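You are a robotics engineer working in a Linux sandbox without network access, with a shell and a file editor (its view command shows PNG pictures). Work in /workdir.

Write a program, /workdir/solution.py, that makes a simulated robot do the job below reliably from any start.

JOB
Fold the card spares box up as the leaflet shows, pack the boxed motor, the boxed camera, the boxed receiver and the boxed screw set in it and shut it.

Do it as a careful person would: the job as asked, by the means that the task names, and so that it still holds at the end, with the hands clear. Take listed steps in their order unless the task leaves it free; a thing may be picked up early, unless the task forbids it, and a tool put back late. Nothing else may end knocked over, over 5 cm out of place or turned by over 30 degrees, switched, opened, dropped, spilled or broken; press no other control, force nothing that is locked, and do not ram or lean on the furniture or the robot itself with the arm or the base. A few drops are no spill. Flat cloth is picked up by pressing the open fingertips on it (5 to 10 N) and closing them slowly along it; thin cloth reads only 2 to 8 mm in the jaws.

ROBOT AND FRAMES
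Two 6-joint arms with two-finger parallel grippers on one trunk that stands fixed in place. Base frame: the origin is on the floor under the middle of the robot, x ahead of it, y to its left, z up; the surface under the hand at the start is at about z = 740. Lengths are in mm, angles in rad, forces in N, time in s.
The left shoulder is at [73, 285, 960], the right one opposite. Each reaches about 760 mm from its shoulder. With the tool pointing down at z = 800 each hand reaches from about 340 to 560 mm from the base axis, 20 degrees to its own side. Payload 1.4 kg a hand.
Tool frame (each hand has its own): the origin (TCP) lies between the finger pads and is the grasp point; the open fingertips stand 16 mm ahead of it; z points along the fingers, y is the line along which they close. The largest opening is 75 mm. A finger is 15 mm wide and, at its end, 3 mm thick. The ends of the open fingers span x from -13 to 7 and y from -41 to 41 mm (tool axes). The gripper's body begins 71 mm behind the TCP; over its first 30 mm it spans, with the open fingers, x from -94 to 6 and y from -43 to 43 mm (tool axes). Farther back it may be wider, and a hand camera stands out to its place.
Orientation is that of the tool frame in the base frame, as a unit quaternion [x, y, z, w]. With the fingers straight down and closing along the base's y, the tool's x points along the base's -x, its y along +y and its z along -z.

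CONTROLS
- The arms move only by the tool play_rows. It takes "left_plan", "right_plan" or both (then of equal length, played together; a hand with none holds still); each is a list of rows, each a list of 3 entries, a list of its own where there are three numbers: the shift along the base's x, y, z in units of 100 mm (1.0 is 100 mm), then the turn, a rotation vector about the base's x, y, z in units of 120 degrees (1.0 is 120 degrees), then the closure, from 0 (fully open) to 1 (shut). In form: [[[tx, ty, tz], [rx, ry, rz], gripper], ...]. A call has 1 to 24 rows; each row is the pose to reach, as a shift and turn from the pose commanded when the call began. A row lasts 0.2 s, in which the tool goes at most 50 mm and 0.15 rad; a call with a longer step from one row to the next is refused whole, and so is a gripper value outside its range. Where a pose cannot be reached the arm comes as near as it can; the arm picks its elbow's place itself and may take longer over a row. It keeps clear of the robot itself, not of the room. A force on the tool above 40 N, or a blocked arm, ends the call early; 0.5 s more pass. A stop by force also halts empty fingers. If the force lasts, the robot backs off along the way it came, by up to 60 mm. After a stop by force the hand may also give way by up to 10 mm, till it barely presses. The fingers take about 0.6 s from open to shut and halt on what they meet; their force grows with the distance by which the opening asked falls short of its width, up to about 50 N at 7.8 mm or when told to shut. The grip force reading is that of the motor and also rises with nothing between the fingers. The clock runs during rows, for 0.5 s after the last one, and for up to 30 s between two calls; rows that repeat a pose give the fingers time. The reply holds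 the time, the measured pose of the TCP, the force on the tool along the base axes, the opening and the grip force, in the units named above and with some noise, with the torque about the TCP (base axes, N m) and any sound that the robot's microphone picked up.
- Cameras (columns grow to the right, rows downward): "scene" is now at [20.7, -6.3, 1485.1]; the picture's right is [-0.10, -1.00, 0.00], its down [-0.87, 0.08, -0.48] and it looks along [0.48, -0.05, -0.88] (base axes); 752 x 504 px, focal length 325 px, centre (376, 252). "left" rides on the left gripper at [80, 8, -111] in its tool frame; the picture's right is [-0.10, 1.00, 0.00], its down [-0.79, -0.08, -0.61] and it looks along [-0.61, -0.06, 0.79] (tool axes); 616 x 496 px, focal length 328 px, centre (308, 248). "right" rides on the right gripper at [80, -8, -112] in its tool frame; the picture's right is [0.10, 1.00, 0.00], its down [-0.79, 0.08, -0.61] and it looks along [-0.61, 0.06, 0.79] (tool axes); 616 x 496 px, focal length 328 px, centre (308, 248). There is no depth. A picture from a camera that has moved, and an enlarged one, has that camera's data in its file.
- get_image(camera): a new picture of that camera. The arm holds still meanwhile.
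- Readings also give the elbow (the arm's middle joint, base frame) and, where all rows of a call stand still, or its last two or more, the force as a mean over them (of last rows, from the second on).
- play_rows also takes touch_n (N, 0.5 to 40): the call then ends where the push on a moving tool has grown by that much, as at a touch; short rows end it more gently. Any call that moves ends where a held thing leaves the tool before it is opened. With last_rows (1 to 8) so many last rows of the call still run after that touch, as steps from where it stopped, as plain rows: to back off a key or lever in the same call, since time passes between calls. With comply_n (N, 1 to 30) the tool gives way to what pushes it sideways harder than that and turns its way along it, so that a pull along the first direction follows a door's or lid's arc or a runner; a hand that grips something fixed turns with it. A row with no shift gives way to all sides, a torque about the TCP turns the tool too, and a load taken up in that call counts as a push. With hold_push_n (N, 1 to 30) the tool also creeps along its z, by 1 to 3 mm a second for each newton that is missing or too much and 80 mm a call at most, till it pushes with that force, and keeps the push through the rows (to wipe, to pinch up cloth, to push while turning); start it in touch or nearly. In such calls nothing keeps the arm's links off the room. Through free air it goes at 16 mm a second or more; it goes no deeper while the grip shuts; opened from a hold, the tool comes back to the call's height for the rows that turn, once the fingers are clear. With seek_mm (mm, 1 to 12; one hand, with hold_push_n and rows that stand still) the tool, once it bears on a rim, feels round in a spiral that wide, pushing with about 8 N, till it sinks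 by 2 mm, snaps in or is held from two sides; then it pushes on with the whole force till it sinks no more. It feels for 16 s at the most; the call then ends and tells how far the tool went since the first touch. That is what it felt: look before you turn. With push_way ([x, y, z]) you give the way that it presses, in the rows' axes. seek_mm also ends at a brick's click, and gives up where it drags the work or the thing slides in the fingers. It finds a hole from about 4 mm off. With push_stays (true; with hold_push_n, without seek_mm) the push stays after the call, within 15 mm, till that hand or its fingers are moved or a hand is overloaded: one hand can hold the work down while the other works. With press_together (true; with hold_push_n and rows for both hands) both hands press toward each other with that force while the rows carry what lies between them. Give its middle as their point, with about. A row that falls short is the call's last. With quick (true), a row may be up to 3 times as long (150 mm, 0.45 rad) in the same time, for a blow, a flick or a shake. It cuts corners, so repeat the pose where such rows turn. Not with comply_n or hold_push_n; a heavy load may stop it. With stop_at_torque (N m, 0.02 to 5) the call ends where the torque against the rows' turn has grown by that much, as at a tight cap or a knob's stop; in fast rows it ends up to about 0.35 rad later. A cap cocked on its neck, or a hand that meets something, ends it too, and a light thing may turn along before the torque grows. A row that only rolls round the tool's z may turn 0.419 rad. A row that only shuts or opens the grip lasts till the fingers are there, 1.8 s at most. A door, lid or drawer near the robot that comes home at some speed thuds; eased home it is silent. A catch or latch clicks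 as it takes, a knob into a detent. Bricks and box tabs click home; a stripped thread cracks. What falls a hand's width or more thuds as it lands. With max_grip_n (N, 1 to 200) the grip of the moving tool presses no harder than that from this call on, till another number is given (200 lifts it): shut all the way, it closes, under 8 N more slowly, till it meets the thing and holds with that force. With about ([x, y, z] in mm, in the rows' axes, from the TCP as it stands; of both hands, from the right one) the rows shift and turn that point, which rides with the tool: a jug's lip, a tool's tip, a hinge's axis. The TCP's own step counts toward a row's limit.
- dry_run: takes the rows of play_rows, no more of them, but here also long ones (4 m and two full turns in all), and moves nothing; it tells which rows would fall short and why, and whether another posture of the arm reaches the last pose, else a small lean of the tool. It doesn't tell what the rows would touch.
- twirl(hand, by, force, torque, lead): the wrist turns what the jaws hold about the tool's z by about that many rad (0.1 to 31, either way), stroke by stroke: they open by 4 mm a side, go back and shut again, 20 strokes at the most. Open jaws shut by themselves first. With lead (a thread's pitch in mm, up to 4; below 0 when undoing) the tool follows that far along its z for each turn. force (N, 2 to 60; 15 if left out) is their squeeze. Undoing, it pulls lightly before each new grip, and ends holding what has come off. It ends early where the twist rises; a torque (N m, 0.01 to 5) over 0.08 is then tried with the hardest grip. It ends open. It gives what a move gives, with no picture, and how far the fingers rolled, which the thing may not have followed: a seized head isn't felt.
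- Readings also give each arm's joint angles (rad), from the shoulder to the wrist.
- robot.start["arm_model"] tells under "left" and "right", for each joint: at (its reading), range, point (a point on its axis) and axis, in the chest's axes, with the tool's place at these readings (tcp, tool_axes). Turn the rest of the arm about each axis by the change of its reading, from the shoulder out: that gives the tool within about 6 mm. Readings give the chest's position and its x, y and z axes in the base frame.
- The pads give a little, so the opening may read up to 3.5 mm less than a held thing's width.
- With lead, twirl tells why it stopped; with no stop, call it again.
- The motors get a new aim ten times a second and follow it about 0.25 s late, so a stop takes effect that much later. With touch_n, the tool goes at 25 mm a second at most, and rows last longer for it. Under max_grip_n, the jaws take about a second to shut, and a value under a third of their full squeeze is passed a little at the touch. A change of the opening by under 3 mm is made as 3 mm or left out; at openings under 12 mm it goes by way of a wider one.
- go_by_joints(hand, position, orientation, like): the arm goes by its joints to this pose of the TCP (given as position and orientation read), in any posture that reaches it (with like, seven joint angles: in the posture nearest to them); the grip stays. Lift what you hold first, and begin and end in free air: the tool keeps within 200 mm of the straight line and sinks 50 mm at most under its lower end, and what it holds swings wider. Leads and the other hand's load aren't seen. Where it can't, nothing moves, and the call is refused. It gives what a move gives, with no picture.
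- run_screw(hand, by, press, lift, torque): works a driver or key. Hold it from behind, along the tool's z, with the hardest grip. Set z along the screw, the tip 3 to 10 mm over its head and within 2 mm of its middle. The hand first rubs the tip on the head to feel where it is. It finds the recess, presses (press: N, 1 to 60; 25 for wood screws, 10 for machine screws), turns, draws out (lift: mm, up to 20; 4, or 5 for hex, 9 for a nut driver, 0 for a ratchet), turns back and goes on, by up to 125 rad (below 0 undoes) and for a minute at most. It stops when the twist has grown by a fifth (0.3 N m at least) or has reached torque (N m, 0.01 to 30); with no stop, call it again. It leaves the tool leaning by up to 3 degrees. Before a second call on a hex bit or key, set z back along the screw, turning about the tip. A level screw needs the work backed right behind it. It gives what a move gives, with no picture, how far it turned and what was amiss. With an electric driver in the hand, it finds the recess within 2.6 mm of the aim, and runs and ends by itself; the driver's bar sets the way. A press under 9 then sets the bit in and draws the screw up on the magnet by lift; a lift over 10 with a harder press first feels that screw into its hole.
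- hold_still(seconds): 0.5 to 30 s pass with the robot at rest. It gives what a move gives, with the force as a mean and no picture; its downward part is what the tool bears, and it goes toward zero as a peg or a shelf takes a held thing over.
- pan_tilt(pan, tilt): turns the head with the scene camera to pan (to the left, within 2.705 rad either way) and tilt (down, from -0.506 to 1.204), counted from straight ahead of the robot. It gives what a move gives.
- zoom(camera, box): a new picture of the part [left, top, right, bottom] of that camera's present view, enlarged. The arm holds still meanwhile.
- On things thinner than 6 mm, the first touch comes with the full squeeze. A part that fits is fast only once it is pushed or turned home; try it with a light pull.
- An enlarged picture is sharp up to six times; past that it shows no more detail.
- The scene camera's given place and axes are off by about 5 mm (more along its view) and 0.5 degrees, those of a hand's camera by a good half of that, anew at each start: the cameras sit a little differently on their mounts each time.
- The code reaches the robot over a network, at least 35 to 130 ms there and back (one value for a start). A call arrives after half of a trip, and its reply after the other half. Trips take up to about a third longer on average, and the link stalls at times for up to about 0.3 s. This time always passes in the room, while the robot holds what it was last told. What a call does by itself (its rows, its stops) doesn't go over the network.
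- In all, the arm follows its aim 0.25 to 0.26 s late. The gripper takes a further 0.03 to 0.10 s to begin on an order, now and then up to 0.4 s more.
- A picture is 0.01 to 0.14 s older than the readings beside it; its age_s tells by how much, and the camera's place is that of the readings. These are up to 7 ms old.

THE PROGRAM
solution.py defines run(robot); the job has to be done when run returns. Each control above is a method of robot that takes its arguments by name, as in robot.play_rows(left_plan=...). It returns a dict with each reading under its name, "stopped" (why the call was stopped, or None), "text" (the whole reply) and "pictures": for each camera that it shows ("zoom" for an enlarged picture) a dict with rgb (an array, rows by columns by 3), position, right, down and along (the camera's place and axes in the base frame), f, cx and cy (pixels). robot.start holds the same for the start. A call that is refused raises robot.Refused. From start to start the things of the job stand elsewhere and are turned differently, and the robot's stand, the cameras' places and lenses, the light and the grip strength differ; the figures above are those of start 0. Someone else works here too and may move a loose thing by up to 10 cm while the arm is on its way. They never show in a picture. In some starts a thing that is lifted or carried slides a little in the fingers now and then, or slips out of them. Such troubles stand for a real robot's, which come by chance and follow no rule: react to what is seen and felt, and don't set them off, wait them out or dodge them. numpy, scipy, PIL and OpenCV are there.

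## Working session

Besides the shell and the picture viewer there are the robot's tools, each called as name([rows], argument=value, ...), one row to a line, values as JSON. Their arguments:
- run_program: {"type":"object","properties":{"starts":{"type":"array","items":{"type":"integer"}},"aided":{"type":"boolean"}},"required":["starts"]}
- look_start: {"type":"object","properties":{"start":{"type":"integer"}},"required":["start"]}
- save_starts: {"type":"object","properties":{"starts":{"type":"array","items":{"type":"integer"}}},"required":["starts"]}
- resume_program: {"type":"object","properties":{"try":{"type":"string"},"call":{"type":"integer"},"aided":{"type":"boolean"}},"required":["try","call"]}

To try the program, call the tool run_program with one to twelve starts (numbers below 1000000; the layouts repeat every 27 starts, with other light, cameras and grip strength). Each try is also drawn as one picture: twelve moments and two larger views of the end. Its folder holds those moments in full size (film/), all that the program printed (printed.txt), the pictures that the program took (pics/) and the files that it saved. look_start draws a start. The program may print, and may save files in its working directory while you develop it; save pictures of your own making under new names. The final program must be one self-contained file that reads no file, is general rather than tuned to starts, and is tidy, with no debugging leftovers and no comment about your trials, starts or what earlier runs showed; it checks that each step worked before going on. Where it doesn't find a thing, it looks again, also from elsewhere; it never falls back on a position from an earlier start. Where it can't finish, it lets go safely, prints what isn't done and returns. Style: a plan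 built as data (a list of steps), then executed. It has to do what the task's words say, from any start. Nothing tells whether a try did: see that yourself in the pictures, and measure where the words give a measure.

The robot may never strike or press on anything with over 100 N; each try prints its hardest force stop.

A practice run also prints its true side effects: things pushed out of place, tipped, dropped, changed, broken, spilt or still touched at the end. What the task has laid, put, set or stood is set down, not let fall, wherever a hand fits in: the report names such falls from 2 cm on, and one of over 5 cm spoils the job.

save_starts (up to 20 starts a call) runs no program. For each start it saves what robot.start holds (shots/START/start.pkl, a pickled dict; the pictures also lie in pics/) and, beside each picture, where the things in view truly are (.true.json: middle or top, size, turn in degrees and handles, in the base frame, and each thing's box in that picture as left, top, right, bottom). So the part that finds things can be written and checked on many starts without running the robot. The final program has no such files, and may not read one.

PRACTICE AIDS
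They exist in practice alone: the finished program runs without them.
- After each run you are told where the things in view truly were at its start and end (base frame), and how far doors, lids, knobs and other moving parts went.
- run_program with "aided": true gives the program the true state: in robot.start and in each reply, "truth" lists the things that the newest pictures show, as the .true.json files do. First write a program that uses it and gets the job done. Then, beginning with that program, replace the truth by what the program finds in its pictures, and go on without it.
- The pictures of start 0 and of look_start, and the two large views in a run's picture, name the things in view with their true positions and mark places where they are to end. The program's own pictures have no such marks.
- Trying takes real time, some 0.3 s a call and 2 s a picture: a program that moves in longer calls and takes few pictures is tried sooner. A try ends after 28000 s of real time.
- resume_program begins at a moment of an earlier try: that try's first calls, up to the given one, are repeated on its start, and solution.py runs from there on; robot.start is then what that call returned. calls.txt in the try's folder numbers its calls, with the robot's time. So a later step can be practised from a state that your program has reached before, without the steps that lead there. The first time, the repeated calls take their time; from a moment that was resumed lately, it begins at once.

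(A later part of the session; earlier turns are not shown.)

```bash
cd /workdir && cat src/50_fold.py
```

```text
# ---------------------------------------------------------------- basic moves

SAFE_HEIGHT = TABLE + 120
FINGER_EDGE = 6.0


def contact(point, R, offset, opening, push=NO_PUSH):
    """The pose that brings the spot at offset (tool axes, from between the fingertips) to point."""
    return point - R @ np.array(offset, float), R, opening, np.array(push, float)


def lifted(pose, height):
    return pose[0] + height * Z, pose[1], pose[2]


def drawn_back(pose, distance):
    return pose[0] - distance * pose[1][:, 2], pose[1], pose[2]


def pushing(pose, push):
    return pose[0], pose[1], pose[2], np.array(push, float)


def standing(arm, point, side=None, lean=0.0, camera=None):
    """Fingers down, the hand leaning by lean degrees toward side, and toward its shoulder as far as the reach asks.

    The camera faces the shoulder, or as nearly the given way as the wrist allows.
    """
    home = (arm.base - point) * vec(1, 1, 0)
    slope = np.tan(rad(lean)) * unit(home if side is None else side)
    slope = slope + unit(home) * max(0.0, np.tan(rad(np.clip((norm(home) - 400) / 5.5, 0, 45))) - slope @ unit(home))
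    turn = 0.0 if camera is None else np.arctan2(np.cross(home, camera)[2], home @ camera)
    return frame(-Z - slope, rz(np.clip(turn, -rad(98), rad(98))) @ home)


def approach(rig, goals, height=SAFE_HEIGHT):
    """Go up, across, and down to poses in free air."""
    rig.move({hand: [lifted(rig.goal(hand), max(0.0, height - rig.goal(hand)[0][2]))] for hand in goals}, 120)
    rig.travel({hand: lifted(pose, max(0.0, height - pose[0][2])) for hand, pose in goals.items()})
    rig.travel(goals)


def press_down(rig, poses, force):
    approach(rig, {hand: lifted(pose, 20) for hand, pose in poses.items()})
    rig.move({hand: [pose] + [pushing(pose, -share * force * Z) for share in np.linspace(0.15, 1, 7)]
              for hand, pose in poses.items()}, 30)


def let_up(rig, hands, height=30.0):
    poses = {hand: rig.goal(hand) for hand in hands}
    rig.move({hand: [pose[:3], lifted(pose, height)] for hand, pose in poses.items()}, 50)


def check_grip(rig, hand, thing, least=1.0, most=6.0):
    if not least <= rig.arm[hand].width <= most:
        raise Failed("the %s hand did not get hold of the %s" % (hand, thing))


def hold_pose(box, hand, u, v, lean=22.0, turn=0.0):
    """Both open fingertips on the card, one behind the other, the hand leaning to its own side."""
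    s = SIDE[hand]
    R = box.R @ rz(s * rad(turn)) @ rx(-s * rad(lean)) @ frame(-Z, s * Y)
    return contact(box.at(u, v, CARD), R, (FINGER_EDGE, 0, 0), FULL_OPENING)


def turned_about(pose, pivot, turn):
    return pivot + expm(turn) @ (pose[0] - pivot), expm(turn) @ pose[1], *pose[2:]


# ---------------------------------------------------------------- folding

def slide_blank(work):
    """Drag the flat blank to its place with two fingertips."""
    rig, box = work.rig, work.box
    middle, heading = work.place("flat")

    def poses(t):
        there = box.moved(box.middle + t * (middle - box.middle), box.heading + t * (heading - box.heading))
        points = {hand: there.at(40, 112 * SIDE[hand], CARD) for hand in HANDS}
        return {hand: contact(p, standing(rig.arm[hand], p, lean=12), (FINGER_EDGE, 0, 0), 3.0) for hand, p in points.items()}

    press_down(rig, poses(0), 14)
    rig.move({hand: [pushing(poses(t)[hand], 5 * unit(poses(t + 0.01)[hand][0] - poses(t)[hand][0]) - 14 * Z)
                     for t in np.linspace(0, 1.05, 8)] for hand in HANDS}, 50)
    let_up(rig, HANDS)
    work.box = box.moved(middle, heading)


def prise_sides(work):
    """Get the left fingers under the left side, then bend both sides far enough that they stay off the table."""
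    rig, box = work.rig, work.box
    first, second = (FINGER_EDGE, -39, 0), (FINGER_EDGE, 39, 0)

    def fingers(point, offset, lean, yaw=0, roll=0, push=(0, 0, 0)):
        R = box.R @ rz(rad(yaw)) @ ry(rad(roll)) @ rx(-rad(lean)) @ frame(-Z, -Y)
        return contact(box.at(*point), R, offset, FULL_OPENING, box.R @ vec(*push))

    press_down(rig, {"right": hold_pose(box, "right", 27, -115, 26)}, 24)
    approach(rig, {"left": fingers((60, 150, 15), first, -10, -8)})
    push = (0, -6, 0)
    rig.move({"left": [
        fingers((60, 149, 0), first, -10, -8),
        fingers((60, 149, 0), first, -10, -8, 0, (0, 0, -2)),
        fingers((60, 142, 0), first, -10, -8, 0, (0, -2, -2)),
        fingers((60, 142, 0), first, -10, -8, 0, (0, -6, -2)),
        fingers((60, 142, 21), first, -10, -8, 0, push),
        fingers((60, 142, 21), first, -10, -8, -12, push),
        fingers((60, 142, 21), first, -10, 0, -12, push),
        fingers((-18, 142, 5), second, -10, 5, -12, push),
        fingers((-18, 141, 22), (FINGER_EDGE, 39, -17), 0, 5, 0, (0, -4, 0)),
        fingers((-18, 141, 22), (FINGER_EDGE, 39, -17), 25, 0, 0, (0, -3, 0))]}, 20)

    def arc(angle, force):
        a = rad(angle)
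        point = (60, -96.5 + 238.6 * np.cos(a), 238.6 * np.sin(a))
        return fingers(point, (FINGER_EDGE, -39, -min(30, 2 * angle + 8)), np.interp(angle, (6, 18, 30, 68), (25, 35, 35, 15)),
                       -0.25 * (angle - 6), 0, (0, -force * np.sin(a) - np.interp(angle, (6, 20), (2, 0.5)), force * np.cos(a)))

    rig.move({"left": [arc(a, min(1.4, a / 15)) for a in (6, 12, 20, 30, 40, 50, 62)]}, 80, rest=2)
    rig.move({"left": [arc(a, max(0, a - 35) / 25) for a in (56, 50, 42, 30, 18)]}, 80)
    rig.move({"left": [drawn_back(rig.goal("left"), 60)]})

    def raised(tilt, slope, radius, opening):
        a, b = rad(tilt), rad(slope)
        tip = box.at(20, -96.5 + 193 * np.cos(a) + radius * np.cos(b), HINGE_LEVEL + 193 * np.sin(a) + radius * np.sin(b))
        return tip, box.folded("left side", slope).pinch("left side", 0, 0, -28, -1)[1], opening

    rig.travel({"left": raised(15, 32, 75, 60.0)})
    rig.move({"left": [raised(15, 32, 20, 60.0)]}, 60)
    rig.move({"left": [raised(15, 32, 20, 0.0)]}, rest=4)
    check_grip(rig, "left", "left side")
    let_up(rig, ["right"], 60)
    park(rig, ["right"])
    rig.move({"left": [raised(tilt, slope, 20, 0.0) for tilt, slope in ((15, 38), (8, 45), (0, 55))]}, 60)
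    work.box = box.folded("left side", 55).folded("right side", 18)
    work.see("laid")


def swing(work, hand, panel, grip, angles, down=3.0):
    """Turn a pinched panel about its crease through these angles."""
    steps = np.concatenate([np.linspace(a, b, 2 + int(abs(b - a) / 10)) for a, b in zip(angles, angles[1:])])
    work.rig.move({hand: [(*work.box.folded(panel, a).pinch(panel, *grip), 0.0, -down * Z) for a in steps]}, 60, rest=2)


def take_hold(work, hand, panel, grip, angle, opening=30.0):
    rig = work.rig
    pose = (*work.box.folded(panel, angle).pinch(panel, *grip), opening)
    approach(rig, {hand: drawn_back(pose, 45)})
    rig.move({hand: [pose]}, 50)
    rig.move({hand: [(*pose[:2], 0.0)]}, rest=4)
    check_grip(rig, hand, panel)


def scoop(work, hand, panel, grip, width, slope=40.0):
    """Pinch a panel that stands only a little off the table: the lower finger goes under, then the upper one shuts."""
    rig, box = work.rig, work.box
    along, _, skew, side = grip
    edge = box.pinch(panel, along, width, skew, side)[0] - 2.5 * Z
    _, out, _, normal = box.folded(panel, slope).crease(panel)
    R = box.folded(panel, slope).pinch(panel, *grip)[1]
    depth = min(width - grip[1], (edge[2] - TABLE - 3) / out[2])
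    lower, away = edge - depth * out, unit(out * vec(1, 1, 0))

    def jaws(back, opening):
        return lower + back * away + opening / 2 * normal, R, opening

    approach(rig, {hand: jaws(depth + 14, 34.0)})
    rig.move({hand: [jaws(0, 34.0), jaws(0, 11.0)]}, 25, rest=3)
    grip = (along, width - depth, skew, side)
    rig.move({hand: [(*box.folded(panel, slope).pinch(panel, *grip), 0.0)]}, 20, rest=3)
    check_grip(rig, hand, panel)
    work.box = box.folded(panel, slope)
    return grip


def withdraw(rig, hand, poses, speed=80):
    """Lead an opened hand away; card that springs after the fingers can end the first attempt."""
    try:
        rig.move({hand: poses}, speed)
    except Stopped as stop:
        if "left the tool" not in str(stop):
            raise
        rig.move({hand: poses[-1:]}, speed)


def let_go(work, hand, opening=30.0, distance=50.0):
    rig = work.rig
    pose = (*rig.goal(hand)[:2], opening)
    rig.move({hand: [rig.goal(hand)[:3]]})
    withdraw(rig, hand, [pose] * 3 + [drawn_back(pose, distance), lifted(drawn_back(pose, distance), 45)])


def way_to(box, middle, heading):
    return [box.moved(box.middle + t * (middle - box.middle), box.heading + t * (heading - box.heading))
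            for t in np.linspace(0, 1, 5)]


def fold_side(work, panel, grip, place):
    """Card springs back by nearly half, so bend the side far over, twice; then carry the box on by it."""
    angle = work.box.folds[panel]
    if panel == "left side" and min(angle, work.box.folds["right side"]) < 10:
        prise_sides(work)
    elif angle < 40:
        grip = scoop(work, "left", panel, grip, 45.6)
    else:
        take_hold(work, "left", panel, grip, angle)
        work.box = work.box.folded(panel, angle)
    for angles in ((work.box.folds[panel], 147), (147, 100, 147)):
        swing(work, "left", panel, grip, angles)
        work.rig.wait(10)
    swing(work, "left", panel, grip, (147, 85), 1.0)
    carry_by_side(work, panel, grip, place)


def carry_by_side(work, panel, grip, place):
    way = way_to(work.box.folded(panel, 85), *work.place(place))
    work.rig.move({"left": [(*box.pinch(panel, *grip), 0.0) for box in way]}, 50, rest=1)
    work.box = way[-1]
    let_go(work, "left", 36.0)


def set_back(work, panel, grip, place):
    take_hold(work, "left", panel, grip, work.box.folds[panel])
    carry_by_side(work, panel, grip, place)


def leading_spot(R, normal, depth, opening=0.0):
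    """The spot of the fingers, up to depth from their tips, that meets a face first which they push along normal."""
    corners = np.array([(x, y * (opening / 2 + 3 + 0.12 * z), -z) for z in (0, depth) for x in (6, -6 - 0.93 * z)
                        for y in (-1, 1)], float)
    lead = corners @ R.T @ normal
    weight = np.exp((lead - lead.max()) / 2.5)
    spot = weight @ corners / weight.sum()
    return spot + R.T @ normal * (lead.max() - spot @ R.T @ normal)


def fold_ear(work, hand, end):
    rig, box, s = work.rig, work.box, SIDE[hand]
    panel = "%s %s ear" % (hand, end)
    spot = box.at(108, -22 * s, CARD) if end == "back" else box.at(25, -40 * s, CARD)
    holder = standing(rig.arm[OTHER[hand]], spot, box.R @ (-s * Y), 24)
    press_down(rig, {OTHER[hand]: contact(spot, holder, (0, 0, 0), 0.0)}, 15)
    facing = 1.0 if panel == "left front ear" else -1.0

    def pose(angle, force, gap=0.0):
        middle, out, axis, normal = box.folded(panel, angle).crease(panel)
        camera = facing * box.folded(panel, min(angle, 100)).crease(panel)[1]
        side = box.R @ vec(np.interp(angle, (10, 70), (0.85, 0.15)) if end == "front" else 0.15, s, 0)
        if facing > 0:
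            side = -box.folded(panel, min(angle, 120)).crease(panel)[3] * vec(1, 1, 0)
        R = standing(rig.arm[hand], middle + 40 * out, side, 25, camera)
        height = np.interp(angle, (0, 50, 100), (9, 14, 28))
        lead = R @ leading_spot(R, normal, 42 - height) @ normal
        tip = middle + np.interp(angle, (60, 110), (43, 39)) * out - (CARD / 2 + gap + lead) * normal
        return tip + axis * (TABLE + height - tip[2]) / axis[2], R, 0.0, force * normal

    start = min(box.folds[panel], 60)
    approach(rig, {hand: pose(start, 0, 10)[:3]})
    rig.move({hand: [pose(a, 0.8 + a / 150) for a in np.linspace(start, 50, 5)]}, 40)
    rig.move({hand: [pose(a, 0.8 + a / 150) for a in np.linspace(50, 145, 9)]}, 60, rest=3)
    work.see(panel)
    rig.move({hand: [pose(a, f, gap) for a, f, gap in ((120, 1.5, 0), (95, 0.5, 0), (70, 0, 6))]}, 80)
    let_up(rig, HANDS, 60)
    work.box = work.box.folded(panel, 72)


def rolled(box, front, top, inner):
    return box.folded("front wall", front).folded("wall top", top).folded("inner wall", inner)


def raise_front(work):
    """Tip the box by its right side, put a finger under the front flap, and push the flap up and over."""
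    rig, box = work.rig, work.box
    grip, angle = (15, 26, 10, 1), box.folds["right side"]

    def pin(folds, spot, depth, lean, push):
        R = box.R @ rx(-rad(lean)) @ frame(-Z, -Y)
        point = rolled(box, *folds).at(*spot, 0, "inner wall")
        edge = (FINGER_EDGE * np.cos(rad(min(sum(folds), 90))), (3 + 0.12 * depth) * min(1, sum(folds) / 45), -depth)
        return contact(point, R, edge * vec(1, np.sign(R[:, 1] @ box.R[:, 0]), 1), 0.0, box.R @ vec(*push))

    take_hold(work, "right", "right side", grip, angle)
    held = rig.goal("right")
    rig.move({"right": [turned_about(held, box.at(270, 0, 0), box.R[:, 1] * rad(8))]}, 40)
    under = pin((11, 4, 4), (-155, 83), 14, 38, (0, 0, 0))
    approach(rig, {"left": (under[0] + box.R @ vec(0, 45, 8), *under[1:])})
    rig.move({"left": [under]}, 40)
    work.see("under")
    rig.move({"right": [turned_about(held, box.at(270, 0, 0), box.R[:, 1] * rad(2))]}, 30)
    let_go(work, "right")
    box = box.moved(box.middle - box.R[:2, :2] @ vec(4, 6), box.heading)
    work.see("rests")
    hold = hold_pose(box, "right", 10, -25, 27, 10)
    approach(rig, {"right": lifted(hold, 30)})
    rig.move({"right": [lifted(hold, 12)] + [pushing(hold, -20 * share * Z) for share in np.linspace(0, 1, 8)],
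              "left": [under] + [pushing(under, box.R @ vec(0, -4, 2) * share) for share in np.linspace(0.3, 1, 8)]}, 30)
    work.see("held")
    rig.move({"left": [pin((20, 8, 8), (-155, 92.5), 18, 38, (1.5, -4, 5)),
                       pin((35, 10, 10), (-158, 92.5), 24, 38, (3.5, -3, 4))]}, 40)
    work.see("35")
    rig.move({"left": [pin((50, 10, 10), (-162, 92.5), 26, 38, (5, -1.5, 2.5)),
                       pin((70, 10, 10), (-162, 72), 0, 35, (5.5, 0, 0))]}, 40)
    work.see("70")
    rig.move({"left": [pin((88, 15, 15), (-162, 70), 0, 30, (8, 0, -3)),
                       pin((90, 30, 30), (-162, 70), 0, 25, (7, 0, -9))]}, 40, rest=3)
    work.see("over")
    rig.move({"left": [pin((75, 35, 35), (-162, 70), 0, 25, (3, 0, -5)), pin((45, 20, 20), (-162, 70), 0, 25, (0, 0, 0)),
                       pin((30, 20, 20), (-175, 80), 0, 25, (0, 0, 0))]}, 60)
    let_up(rig, HANDS, 60)
    work.box = rolled(box, 45, 20, 20)


def straighten_sides(work):
    """Push both sides upright from outside."""
    rig, box = work.rig, work.box

    def finger(hand, angle, force):
        s, panel = SIDE[hand], hand + " side"
        point = box.folded(panel, angle).at(-10, 130 * s, 0, panel)
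        R = standing(rig.arm[hand], point, box.R @ (s * Y), 30)
        normal = box.folded(panel, angle).crease(panel)[3]
        return contact(point, R, leading_spot(R, normal, 10), 0.0, force * normal)

    approach(rig, {hand: finger(hand, 55, 0)[:3] for hand in HANDS})
    rig.move({hand: [finger(hand, 80, 1), finger(hand, 95, 3)] for hand in HANDS}, 25, rest=12)
    work.see("upright")
    rig.move({hand: [finger(hand, 62, 0)] for hand in HANDS}, 30)
    let_up(rig, HANDS, 60)
    work.box = box.folded("left side", 85).folded("right side", 85)


def roll_front(work):
    """Push the inner wall over with one finger, squeeze it against the front wall, and press its tabs into the slots."""
    rig, box = work.rig, work.box

    def finger(folds, opening, push, gap=0.0):
        total = sum(folds)
        R = box.R @ ry(rad(np.interp(total, (55, 100), (7, -4)))) @ rx(-rad(33)) @ frame(-Z, Y)
        far = np.sign(R[:, 1] @ box.R[:, 0])
        edge = np.interp(total, (60, 90), (1, 0))
        spot = (FINGER_EDGE, far * (opening / 2 + np.interp(total, (60, 90, 170, 190), (4.5, 3, 3, 0))), -13 * edge)
        point = rolled(box, *folds).at(-163 - 9.4 * edge, 25, -gap, "inner wall")
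        return contact(point, R, spot, opening, box.R @ vec(push[0], 0, push[1]))

    start = [box.folds[panel] for panel in ("front wall", "wall top", "inner wall")]
    press_down(rig, {"right": hold_pose(box, "right", 45, -50, 30, 5)}, 20)
    approach(rig, {"left": finger(start, 4, (0, 0), 12)[:3]})
    rig.move({"left": [finger(start, 4, (0, 0)), finger((70, 2, 1), 24, (1, 0)), finger((88, 5, 3), 50, (2.5, 0)),
                       finger((91, 14, 8), 50, (6, -2))]}, 40, rest=1)
    work.see("113")
    rig.move({"left": [finger((91, 35, 9), 50, (4.2, -4.2)), finger((90, 55, 12), 50, (2.4, -5.6))]}, 30, rest=1)
    work.see("157")
    rig.move({"left": [finger((90, 70, 20), 50, (0.5, -7)), finger((90, 78, 35), 48, (-1, -6.5))]}, 30, rest=1)
    work.see("203")
    rig.move({"left": [finger((90, 82, 50), 37, (-1, -5.5)), finger((90, 82, 65), 29, (-1, -4.5))]}, 25, rest=1)
    work.see("237")

    def clamp(u, lean, opening, down, twist=0.0):
        return box.at(u, 24, 17), box.R @ ry(rad(lean)) @ rx(-rad(33)) @ frame(-Z, Y), opening, box.R @ vec(-twist, 0, -down)

    rig.move({"left": [clamp(-68, -2, 31.0, 1)]}, 25)
    rig.move({"left": [clamp(-68, -2, 0.0, 0)]}, rest=3)
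    rig.move({"left": [clamp(-75, -2, 0.0, 0)]}, 25, rest=1)
    work.see("shut")
    let_up(rig, ["right"], 60)
    park(rig, ["right"])
    work.see("alone")
    rig.move({"left": [clamp(-75, 1, 0.0, 8, 2), clamp(-75, 7, 0.0, 13, 6), clamp(-75, 14, 0.0, 16, 9)]}, 20, rest=3)
    work.see("leant")
    free = clamp(-75, 12, 36.0, 0)
    withdraw(rig, "left", [clamp(-75, 12, 0.0, 8, 5), free, free, free, drawn_back(free, 55)])
    work.box = rolled(box, 90, 90, 90)
```

```bash
cd /workdir && cat src/55_lid.py src/70_plan.py
```

```text
def firm_ear(work, hand):
    """Hook a back ear forward and squeeze it against its side, so that it stays clear of the back wall."""
    rig, box, s = work.rig, work.box, SIDE[hand]
    spot = box.at(-35, -50 * s, CARD)
    holder = standing(rig.arm[OTHER[hand]], spot, box.R @ (-s * Y), 25)
    press_down(rig, {OTHER[hand]: contact(spot, holder, (0, 0, 0), 0.0)}, 18)
    lean = np.clip((norm((rig.arm[hand].base - box.at(110, 96 * s, 0))[:2]) - 420) / 5, 5, 30)
    R = box.R @ ry(-rad(lean)) @ frame(-Z, -X)

    def jaws(u, opening):
        return box.at(u + 6 + 31 * np.tan(rad(lean)), 96.5 * s, 14), R, opening

    approach(rig, {hand: jaws(104, 58.0)})
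    rig.move({hand: [jaws(42, 58.0)]}, 50, rest=1)
    rig.move({hand: [jaws(42, 13.0)]}, rest=5)
    work.see("ear")
    rig.move({hand: [jaws(42, 58.0), jaws(42, 58.0), jaws(85, 58.0)]}, 60)
    let_up(rig, HANDS, 60)
    work.box = box.folded(hand + " back ear", 88)


def handle(box, grasp, push=0.0):
    """The right hand's pose on the front wall; grasp is its place along the wall, its lean and its height."""
    R = box.placing("base")[0] @ rx(rad(grasp[1])) @ frame(-Z, -Y)
    return box.at(-73, grasp[0], grasp[2]), R, 0.0, -push * Z


def take_box(work, grasp):
    rig, box, work.grasp = work.rig, work.box, grasp
    pose = (*handle(box, grasp)[:2], 40.0)
    approach(rig, {"right": drawn_back(pose, 50)})
    rig.move({"right": [pose]}, 50)
    rig.move({"right": [(*pose[:2], 0.0)]}, rest=4)
    check_grip(rig, "right", "front wall", 5.0, 13.0)


def carry_box(work, place, pitch=0.0):
    path = way_to(work.box, *work.place(place))
    work.box = path[-1].pitched(pitch)
    work.rig.move({"right": [lifted(handle(b.pitched(2), work.grasp), 3) for b in path] + [handle(work.box, work.grasp, 4)]}, 50, rest=2)


def leave_box(work, place=None):
    park(work.rig, ["left"])
    if place:
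        carry_box(work, place)
    let_go(work, "right", 40.0, 30)


def bring_box(work, grasp, place, pitch=0.0):
    """Take the box by its front wall, carry it to a place and look at it there."""
    if slack(work.rig.arm["right"].joints(*handle(work.box, grasp)[:2])) < 0.05:
        take_box(work, (-12, 30, 17))
        leave_box(work, "middle")
        work.look()
    take_box(work, grasp)
    carry_box(work, place, pitch)
    work.look(held=True)


def take_flap(work, panel, grip, slope, width=38.0):
    """Pinch a flap with the left hand; the closing jaws bend it up to slope."""
    rig, box = work.rig, work.box
    along, radius, skew, side = grip
    start, depth = box.folds[panel], width - radius
    _, out, _, normal = box.folded(panel, slope).crease(panel)
    R = box.folded(panel, slope).pinch(panel, *grip)[1]

    def jaws(angle, opening=None, back=0.0):
        edge = box.folded(panel, angle).pinch(panel, along, width + back, skew, side)[0]
        opening = depth * np.tan(rad(slope - angle)) + CARD if opening is None else opening
        return edge - depth * out + (opening - CARD) / 2 * normal, R, opening

    approach(rig, {"left": jaws(start, 46.0, 32)}, max(SAFE_HEIGHT, jaws(start)[0][2] + 25))
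    rig.move({"left": [jaws(start, 46.0, 2)]}, 40, rest=1)
    work.see("under " + panel)
    midway = jaws((start + slope) / 2)
    rig.move({"left": [(*midway[:2], 34.0)]}, 30, rest=1)
    rig.move({"left": [(*midway[:2], 0.0)]}, rest=5)
    check_grip(rig, "left", panel)
    work.box = box.folded(panel, slope)


def bend(work, panel, grip, *stages):
    """Lead the pinched flap through stages of (its own angle, the back wall's, the lid's); the right hand lays the box flat."""
    box = work.box
    knots = np.array([(box.folds[panel], box.folds["back wall"], box.folds["lid"], box.pitch), *[(*s, 0) for s in stages]], float)
    steps = np.concatenate([np.linspace(a, b, 2 + int(np.abs(b - a).max() / 8)) for a, b in zip(knots, knots[1:])])
    boxes = [box.folded(panel, a).folded("back wall", b).folded("lid", c).pitched(d) for a, b, c, d in steps]
    work.rig.move({"left": [(*b.pinch(panel, *grip), 0.0, b.crease("lid")[1] - 2 * Z * (b.folds["back wall"] < 6)) for b in boxes],
                   "right": [handle(b, work.grasp, 5) for b in boxes]}, 70, rest=2)
    work.box = boxes[-1]


def raise_lid(work, place, pitch, edge, then=None):
    """With the box tipped, put a finger under the lid's left edge; level the box and push back wall and lid upright."""
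    bring_box(work, (-42, 41, 17), place, max(0.0, pitch - work.box.folds["back wall"] / 3))
    rig, box = work.rig, work.box

    def pin(there, force, gap=0.0):
        slope = rad(there.pitch + there.folds["back wall"] + there.folds["lid"])
        R = box.R @ rz(rad(14)) @ rx(-rad(48)) @ frame(-Z, -Y)
        normal = there.crease("lid")[3]
        spot = (FINGER_EDGE, 6.5 * min(1, 2 * slope) * np.sign(R[:, 1] @ -box.R[:, 0]), -30)
        return contact(there.at(190, edge, -gap, "lid"), R, spot, 0.0, force * normal)

    def state(pitch, back, lid):
        return box.pitched(pitch).folded("back wall", back).folded("lid", lid)

    under = pin(box, 0, 14)
    approach(rig, {"left": (under[0] + 37 * box.R[:, 1], *under[1:3])}, under[0][2] + 60)
    rig.move({"left": [under]}, 40)
    work.see("under")
    back, lid = box.folds["back wall"], box.folds["lid"]
    stages = [(box, 0.3), (state(box.pitch / 2, back / 2 + 14, lid + 2), 2.9), (state(0, max(32, back + box.pitch), lid + 3), 2.6)]
    rig.move({"left": [pin(*stage) for stage in stages], "right": [handle(b, work.grasp, 5) for b, _ in stages]}, 30)
    work.see("32")
    rig.move({"left": [pin(state(0, back, lid + 3), 2.3) for back in (45, 60, 75, 90)] + [pin(state(0, 90, 22), 3.5)]}, 60, rest=2)
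    work.see("upright")
    rig.wait(5)
    rig.move({"left": [pin(state(0, back, 10), force) for back, force in ((80, 1), (65, 0.5), (48, 0), (35, 0))]}, 60)
    pose = rig.goal("left")
    rig.move({"left": [(pose[0] + 37 * box.R[:, 1], *pose[1:3])]}, 80)
    work.box = state(0, 44, lid + 5)
    leave_box(work, then)


def fold_flap(work, panel, grasp, grip, slope, end, times, stays, then=None):
    folds = work.box.folds
    bring_box(work, grasp, panel, 0.46 * max(0.0, 14 - folds["back wall"] - 0.6 * folds["lid"]))
    take_flap(work, panel, grip, slope)
    work.see("taken")
    bend(work, panel, grip, (80, 3, 1))
    for _ in range(times):
        bend(work, panel, grip, (100, 2, 0), (end, 2, 0))
        if times > 1:
            work.rig.wait(10)
    work.see("far")
    bend(work, panel, grip, (100, 3, 1), (stays, 8, 3))
    let_go(work, "left", 36.0, 24)
    leave_box(work, then)


def touching(box, panel, u, v, R, gap=0.0):
    """Where the shut fingertips are over (u, v) of a panel's outer face when some part of the fingers touches it."""
    turn, _ = box.placing(panel)
    hull = np.array([(x, y * (3 + 0.12 * z + 0.0016 * z * z), -z) for z in range(0, 60, 3) for x in (6, -6 - 0.93 * z)
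                     for y in (-1, 1)], float) @ R.T @ turn
    outline = np.array(PANELS[panel][3], np.float32)
    over = [cv2.pointPolygonTest(outline, (u + du, v + dv), False) >= 0 for du, dv, _ in hull]
    return box.at(u, v, -hull[over, 2].max() - gap, panel)


def lid_at(box, lid, tuck=None):
    return box.folded("back wall", 90).folded("lid", lid).folded("tuck", box.folds["tuck"] if tuck is None else tuck)


def lean_lid(work):
    """Hold the box by its front wall and push the back wall upright and the lid a third of the way over."""
    bring_box(work, (-60, 56, 37), "shutting")
    rig, box = work.rig, work.box

    def pin(back, lid, force=0.0, down=0.0, gap=0.0):
        there, total = box.folded("back wall", back).folded("lid", lid), back + lid
        R = box.R @ rz(rad(np.interp(total, (80, 112), (14, 0)))) @ rx(-rad(np.interp(total, (95, 148), (48, 33)))) @ frame(-Z, -Y)
        _, out, _, normal = there.crease("lid")
        return touching(there, "lid", 248, np.interp(total, (70, 105), (68, 45)), R, gap), R, 0.0, force * normal - down * out

    back, lid = box.folds["back wall"], box.folds["lid"]
    behind = pin(back, lid, gap=12)
    approach(rig, {"left": (behind[0] + 50 * box.R[:, 1], *behind[1:3])}, behind[0][2] + 50)
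    rig.move({"left": [behind]}, 50)
    rig.move({"left": [pin(back, lid, 0.2), pin(60, lid + 2, 0.7), pin(75, lid + 4, 1.2), pin(90, lid + 5, 1.7), pin(90, 20, 2.3, 0.5),
                       pin(90, 30, 2.1, 1.2)]}, 60, rest=1)
    work.see("120")
    let_go(work, "right", 24.0, 45)
    work.box = lid_at(box, 28)


def on_lid(box, lid, down, forward=0.0, gap=0.0):
    """The left hand's open fingertips on the lid, one at its crease: the hand's slope sets the lid's."""
    there = lid_at(box, lid)
    R = there.placing("lid")[0] @ ry(np.pi) @ rx(-rad(30)) @ frame(-Z, Y)
    return contact(there.at(170.5, 4, -gap, "lid"), R, (FINGER_EDGE, 0, 0), FULL_OPENING, box.R @ vec(-forward, 0, -down))


def lower_lid(work):
    """The right hand draws the lid down by its tuck, then the left one holds it there."""
    rig, box = work.rig, work.box
    start, loose = box.folds["back wall"] + box.folds["lid"] - 90, box.folds["tuck"]

    def thumb(lid, tuck, closing=0.0, gap=0.0):
        """On the tuck's outer face, pushing so as to bend it to this angle and to shut the lid with that moment."""
        there = lid_at(box, lid, tuck)
        levers = [np.cross(there.crease(panel)[2], there.at(287, 0, 0, "tuck") - there.crease(panel)[0]) for panel in ("tuck", "lid")]
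        R = box.R @ ry(-rad(np.interp(lid, (30, 68), (20, 12)))) @ rx(rad(38)) @ frame(-Z, -Y)
        return contact(there.at(287, -24, -gap, "tuck"), R, leading_spot(R, there.crease("tuck")[3], 0), 0.0,
                       np.linalg.pinv(levers) @ vec(3.8 * (tuck - loose), closing))

    above = thumb(start, loose, 0, 20)
    rig.travel({"right": (above[0] + box.R @ vec(-10, -15, 10), *above[1:3])})
    rig.move({"right": [above, thumb(start, loose), thumb(start + 4, loose + 9, 200)]}, 30, rest=1)
    work.see("thumb")
    rig.move({"left": [lifted(drawn_back(rig.goal("left"), 25), 15)]}, 60)
    rig.travel({"left": lifted(on_lid(box, 66, 0), 75)})
    rig.move({"right": [thumb(lid, loose + 10, 210) for lid in np.linspace(start + 4, 67, 4)]}, 40)
    work.see("alone")
    rig.move({"left": [on_lid(box, 68, 0, 0, 12)] + [on_lid(box, 68, force) for force in (0, 2, 4, 6, 8, 10, 11)],
              "right": [thumb(67, loose + 10, closing) for closing in (200, 200, 190, 170, 150, 120, 90, 60)]}, 30, rest=1)
    work.see("backed")
    rig.move({"right": [thumb(68, loose, 0, 14)]}, 30)
    work.box = lid_at(box, 69)
    work.see("held")


def tuck_in(work):
    """Sweep the tuck in with the flat of a finger, and shut the lid past it."""
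    rig, box = work.rig, work.box

    def paddle(u, w, lean, push):
        R = box.R @ ry(-rad(lean)) @ rx(rad(38)) @ frame(-Z, -Y)
        return box.at(u, 8, w), R, 0.0, box.R @ vec(push, 0, 0)

    rig.move({"right": [paddle(-106, 84, -4, 0), paddle(-104, 61, -6, 0)]}, 50, rest=1)
    work.see("before")
    for stage in [(-92, 61, -6, 0.5), (-84, 61, -3, 2.5), (-74, 61, 5, 4.5), (-62, 61, 16, 6.5)]:
        rig.move({"left": [on_lid(box, 68, 11, 0.9 * stage[3])], "right": [paddle(*stage)]}, 20, rest=1)
        work.see("sweep")
    rig.move({"left": [on_lid(box, 76, 14, 6), on_lid(box, 83, 17, 5)], "right": [paddle(-65, 60, 18, 6), paddle(-70, 58, 20, 5)]}, 15, rest=2)
    work.see("in")
    free = paddle(-82, 64, 20, 0)
    rig.move({"left": [on_lid(box, 83, 17, 1), on_lid(box, 83, 17)], "right": [free, drawn_back(free, 30)]}, 30)
    work.see("off")
    rig.move({"left": [on_lid(box, 91, 18)]}, 15, rest=2)
    work.see("home")
    rig.wait(15)
    let_up(rig, HANDS, 80)
    work.box = lid_at(box, 90, 90)


def shut_lid(work):
    lean_lid(work)
    work.look(held=True)
    work.mark("leant")
    lower_lid(work)
    work.mark("low")
    tuck_in(work)


# ---------------------------------------------------------------- packing

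# Part: (length, width, height), and its place in the box.
PARTS = {
    "boxed receiver": ((54, 34, 20), (33, 38)),
    "boxed screw set": ((48, 34, 22), (33, -36)),
    "boxed motor": ((44, 44, 30), (-22, 38)),
    "boxed camera": ((52, 38, 28), (-22, -36)),
}


def pack(work, name):
    rig, box = work.rig, work.box
    (_, width, height), place = PARTS[name]
    foot, yaw = work.find_part(name)

    def jaws(point, heading, opening):
        return point + 9 * Z, rz(heading) @ rx(rad(28)) @ frame(-Z, -Y), opening

    there, low = jaws(foot, yaw, width + 24.0), jaws(box.at(*place, CARD - 2), box.heading, 0.0)
    approach(rig, {"right": lifted(there, 40)}, TABLE + 90)
    rig.move({"right": [there]}, 40)
    rig.move({"right": [(*there[:2], 0.0)]}, rest=7, max_grip_n=18)
    check_grip(rig, "right", name, width - 6, width + 3)
    beside = jaws(box.at(min(place[0], 10), -135, 58), box.heading, 0.0)
    rig.move({"right": [lifted((*there[:2], 0.0), 56), beside, lifted(low, 59)]}, 100, rest=1)
    rig.move({"right": [low]}, 35, rest=1)
    rig.move({"right": [(*low[:2], width + 12.0)]}, rest=3, max_grip_n=200)
    rig.move({"right": [lifted((*low[:2], width + 12.0), 70)]}, 80)


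# ---------------------------------------------------------------- the plan

def places(tray, side):
    """Where each part of the job is done: the box's middle and its heading."""
    ahead, near = tray[0] + 50, tray[0] - 80

    def fixed(x, y, heading):
        return vec(x, y), rad(heading)

    def turned(x, y, turn):
        """The heading counts from the left arm's line of reach."""
        return vec(x, y), np.arctan2(y - 300, x - 60) + rad(turn)

    return {
        "flat": fixed(np.clip(ahead, 360, 395), side + 168, -8),
        "one side up": turned(np.clip(ahead, 365, 395), max(side + 218, 135), 15),
        "folding": fixed(np.clip(ahead, 378, 390), side + 150, -8),
        "first raise": fixed(max(near, 355), side + 145, -8),
        "tuck": turned(max(near, 325), side + 155, 85),
        "right wing": turned(max(near, 340), 250, -2),
        "left wing": turned(max(near, 350), max(side + 180, 135), 24),
        "second raise": fixed(max(near, 355), side + 145, -8),
        "packing": fixed(max(near, 340), side + 145, -15),
        "shutting": turned(max(near, 365), side + 160, 31),
        "middle": turned(max(near, 345), side + 240, 15),
    }


def lies_at(place):
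    def done(work):
        middle, heading = work.place(place)
        return norm(work.box.middle - middle) < 16 and abs(deg(work.box.heading - heading)) < 6
    return done


def folded(**least):
    return lambda work: all(work.box.folds[panel.replace("_", " ")] >= angle for panel, angle in least.items())


def packed(name):
    return lambda work: work.is_packed(name)


Step = namedtuple("Step", "name action arguments done")

PLAN = [
    Step("lay the blank straight", slide_blank, (), lies_at("flat")),
    Step("fold the left side up", fold_side, ("left side", (20, 20, -28, -1), "one side up"), folded(left_side=72)),
    Step("fold the right side up", fold_side, ("right side", (0, 22, 33, 1), "folding"), folded(right_side=72)),
    Step("fold the left front ear in", fold_ear, ("left", "front"), folded(left_front_ear=58)),
    Step("fold the right front ear in", fold_ear, ("right", "front"), folded(right_front_ear=58)),
    Step("fold the left back ear in", fold_ear, ("left", "back"), folded(left_back_ear=58)),
    Step("fold the right back ear in", fold_ear, ("right", "back"), folded(right_back_ear=58)),
    Step("set the box back in place", set_back, ("right side", (0, 22, 33, 1), "folding"), lies_at("folding")),
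    Step("raise the front wall", raise_front, (), folded(front_wall=35)),
    Step("set the sides upright", straighten_sides, (), folded(left_side=83, right_side=83)),
    Step("roll the inner wall over", roll_front, (), folded(front_wall=85, wall_top=65, inner_wall=85)),
    Step("firm the left back ear", firm_ear, ("left",), folded(left_back_ear=84)),
    Step("firm the right back ear", firm_ear, ("right",), folded(right_back_ear=84)),
    Step("raise the back wall and lid", raise_lid, ("first raise", 18, 129.8), folded(back_wall=30)),
    Step("fold the tuck in", fold_flap, ("tuck", (-12, 30, 17), (58, 20, -40, -1), 25, 108, 1, 62, "middle"), folded(tuck=45)),
    Step("fold the right wing in", fold_flap, ("right wing", (-58, 56, 36), (22, 20, 20, 1), 50, 150, 2, 88), folded(right_wing=82)),
    Step("fold the left wing in", fold_flap, ("left wing", (-40, 38, 17), (0, 20, -28, -1), 50, 150, 2, 88), folded(left_wing=82)),
    Step("stand the lid up again", raise_lid, ("second raise", 13, 93.2, "packing"), folded(back_wall=30)),
    *[Step("pack the " + name, pack, (name,), packed(name)) for name in PARTS],
    Step("shut the lid", shut_lid, (), folded(back_wall=82, lid=84)),
]


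def retreat(rig):
    """Open both hands where they are, draw them back and park them."""
    for _ in range(3):
        try:
            for hand in HANDS:
                pose = rig.goal(hand)
                if pose[0][2] < TABLE + 200:
                    if 1 < rig.arm[hand].width < 60 and rig.arm[hand].grip > 8:
                        pose = (*pose[:2], min(FULL_OPENING, rig.arm[hand].width + 22))
                    rig.move({hand: [pose[:3]] * 3 + [drawn_back(pose, 30), lifted(drawn_back(pose, 30), 60)]}, 60, max_grip_n=200)
            park(rig)
            return
        except Stopped:
            pass


def execute(work, plan, tries=3):
    """Do the steps in order, checking each one; returns those that are not done."""
    for index, step in enumerate(plan):
        for attempt in range(tries + 1):
            if step.done(work):
                break
            if attempt == tries:
                return plan[index:]
            try:
                work.mark(step.name + " %d" % attempt)
                step.action(work, *step.arguments)
                park(work.rig)
            except Failed as trouble:
                print("%s: %s" % (step.name, trouble))
                dbg("FAILED", step.name, trouble)
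                retreat(work.rig)
            work.look()
    return []
```

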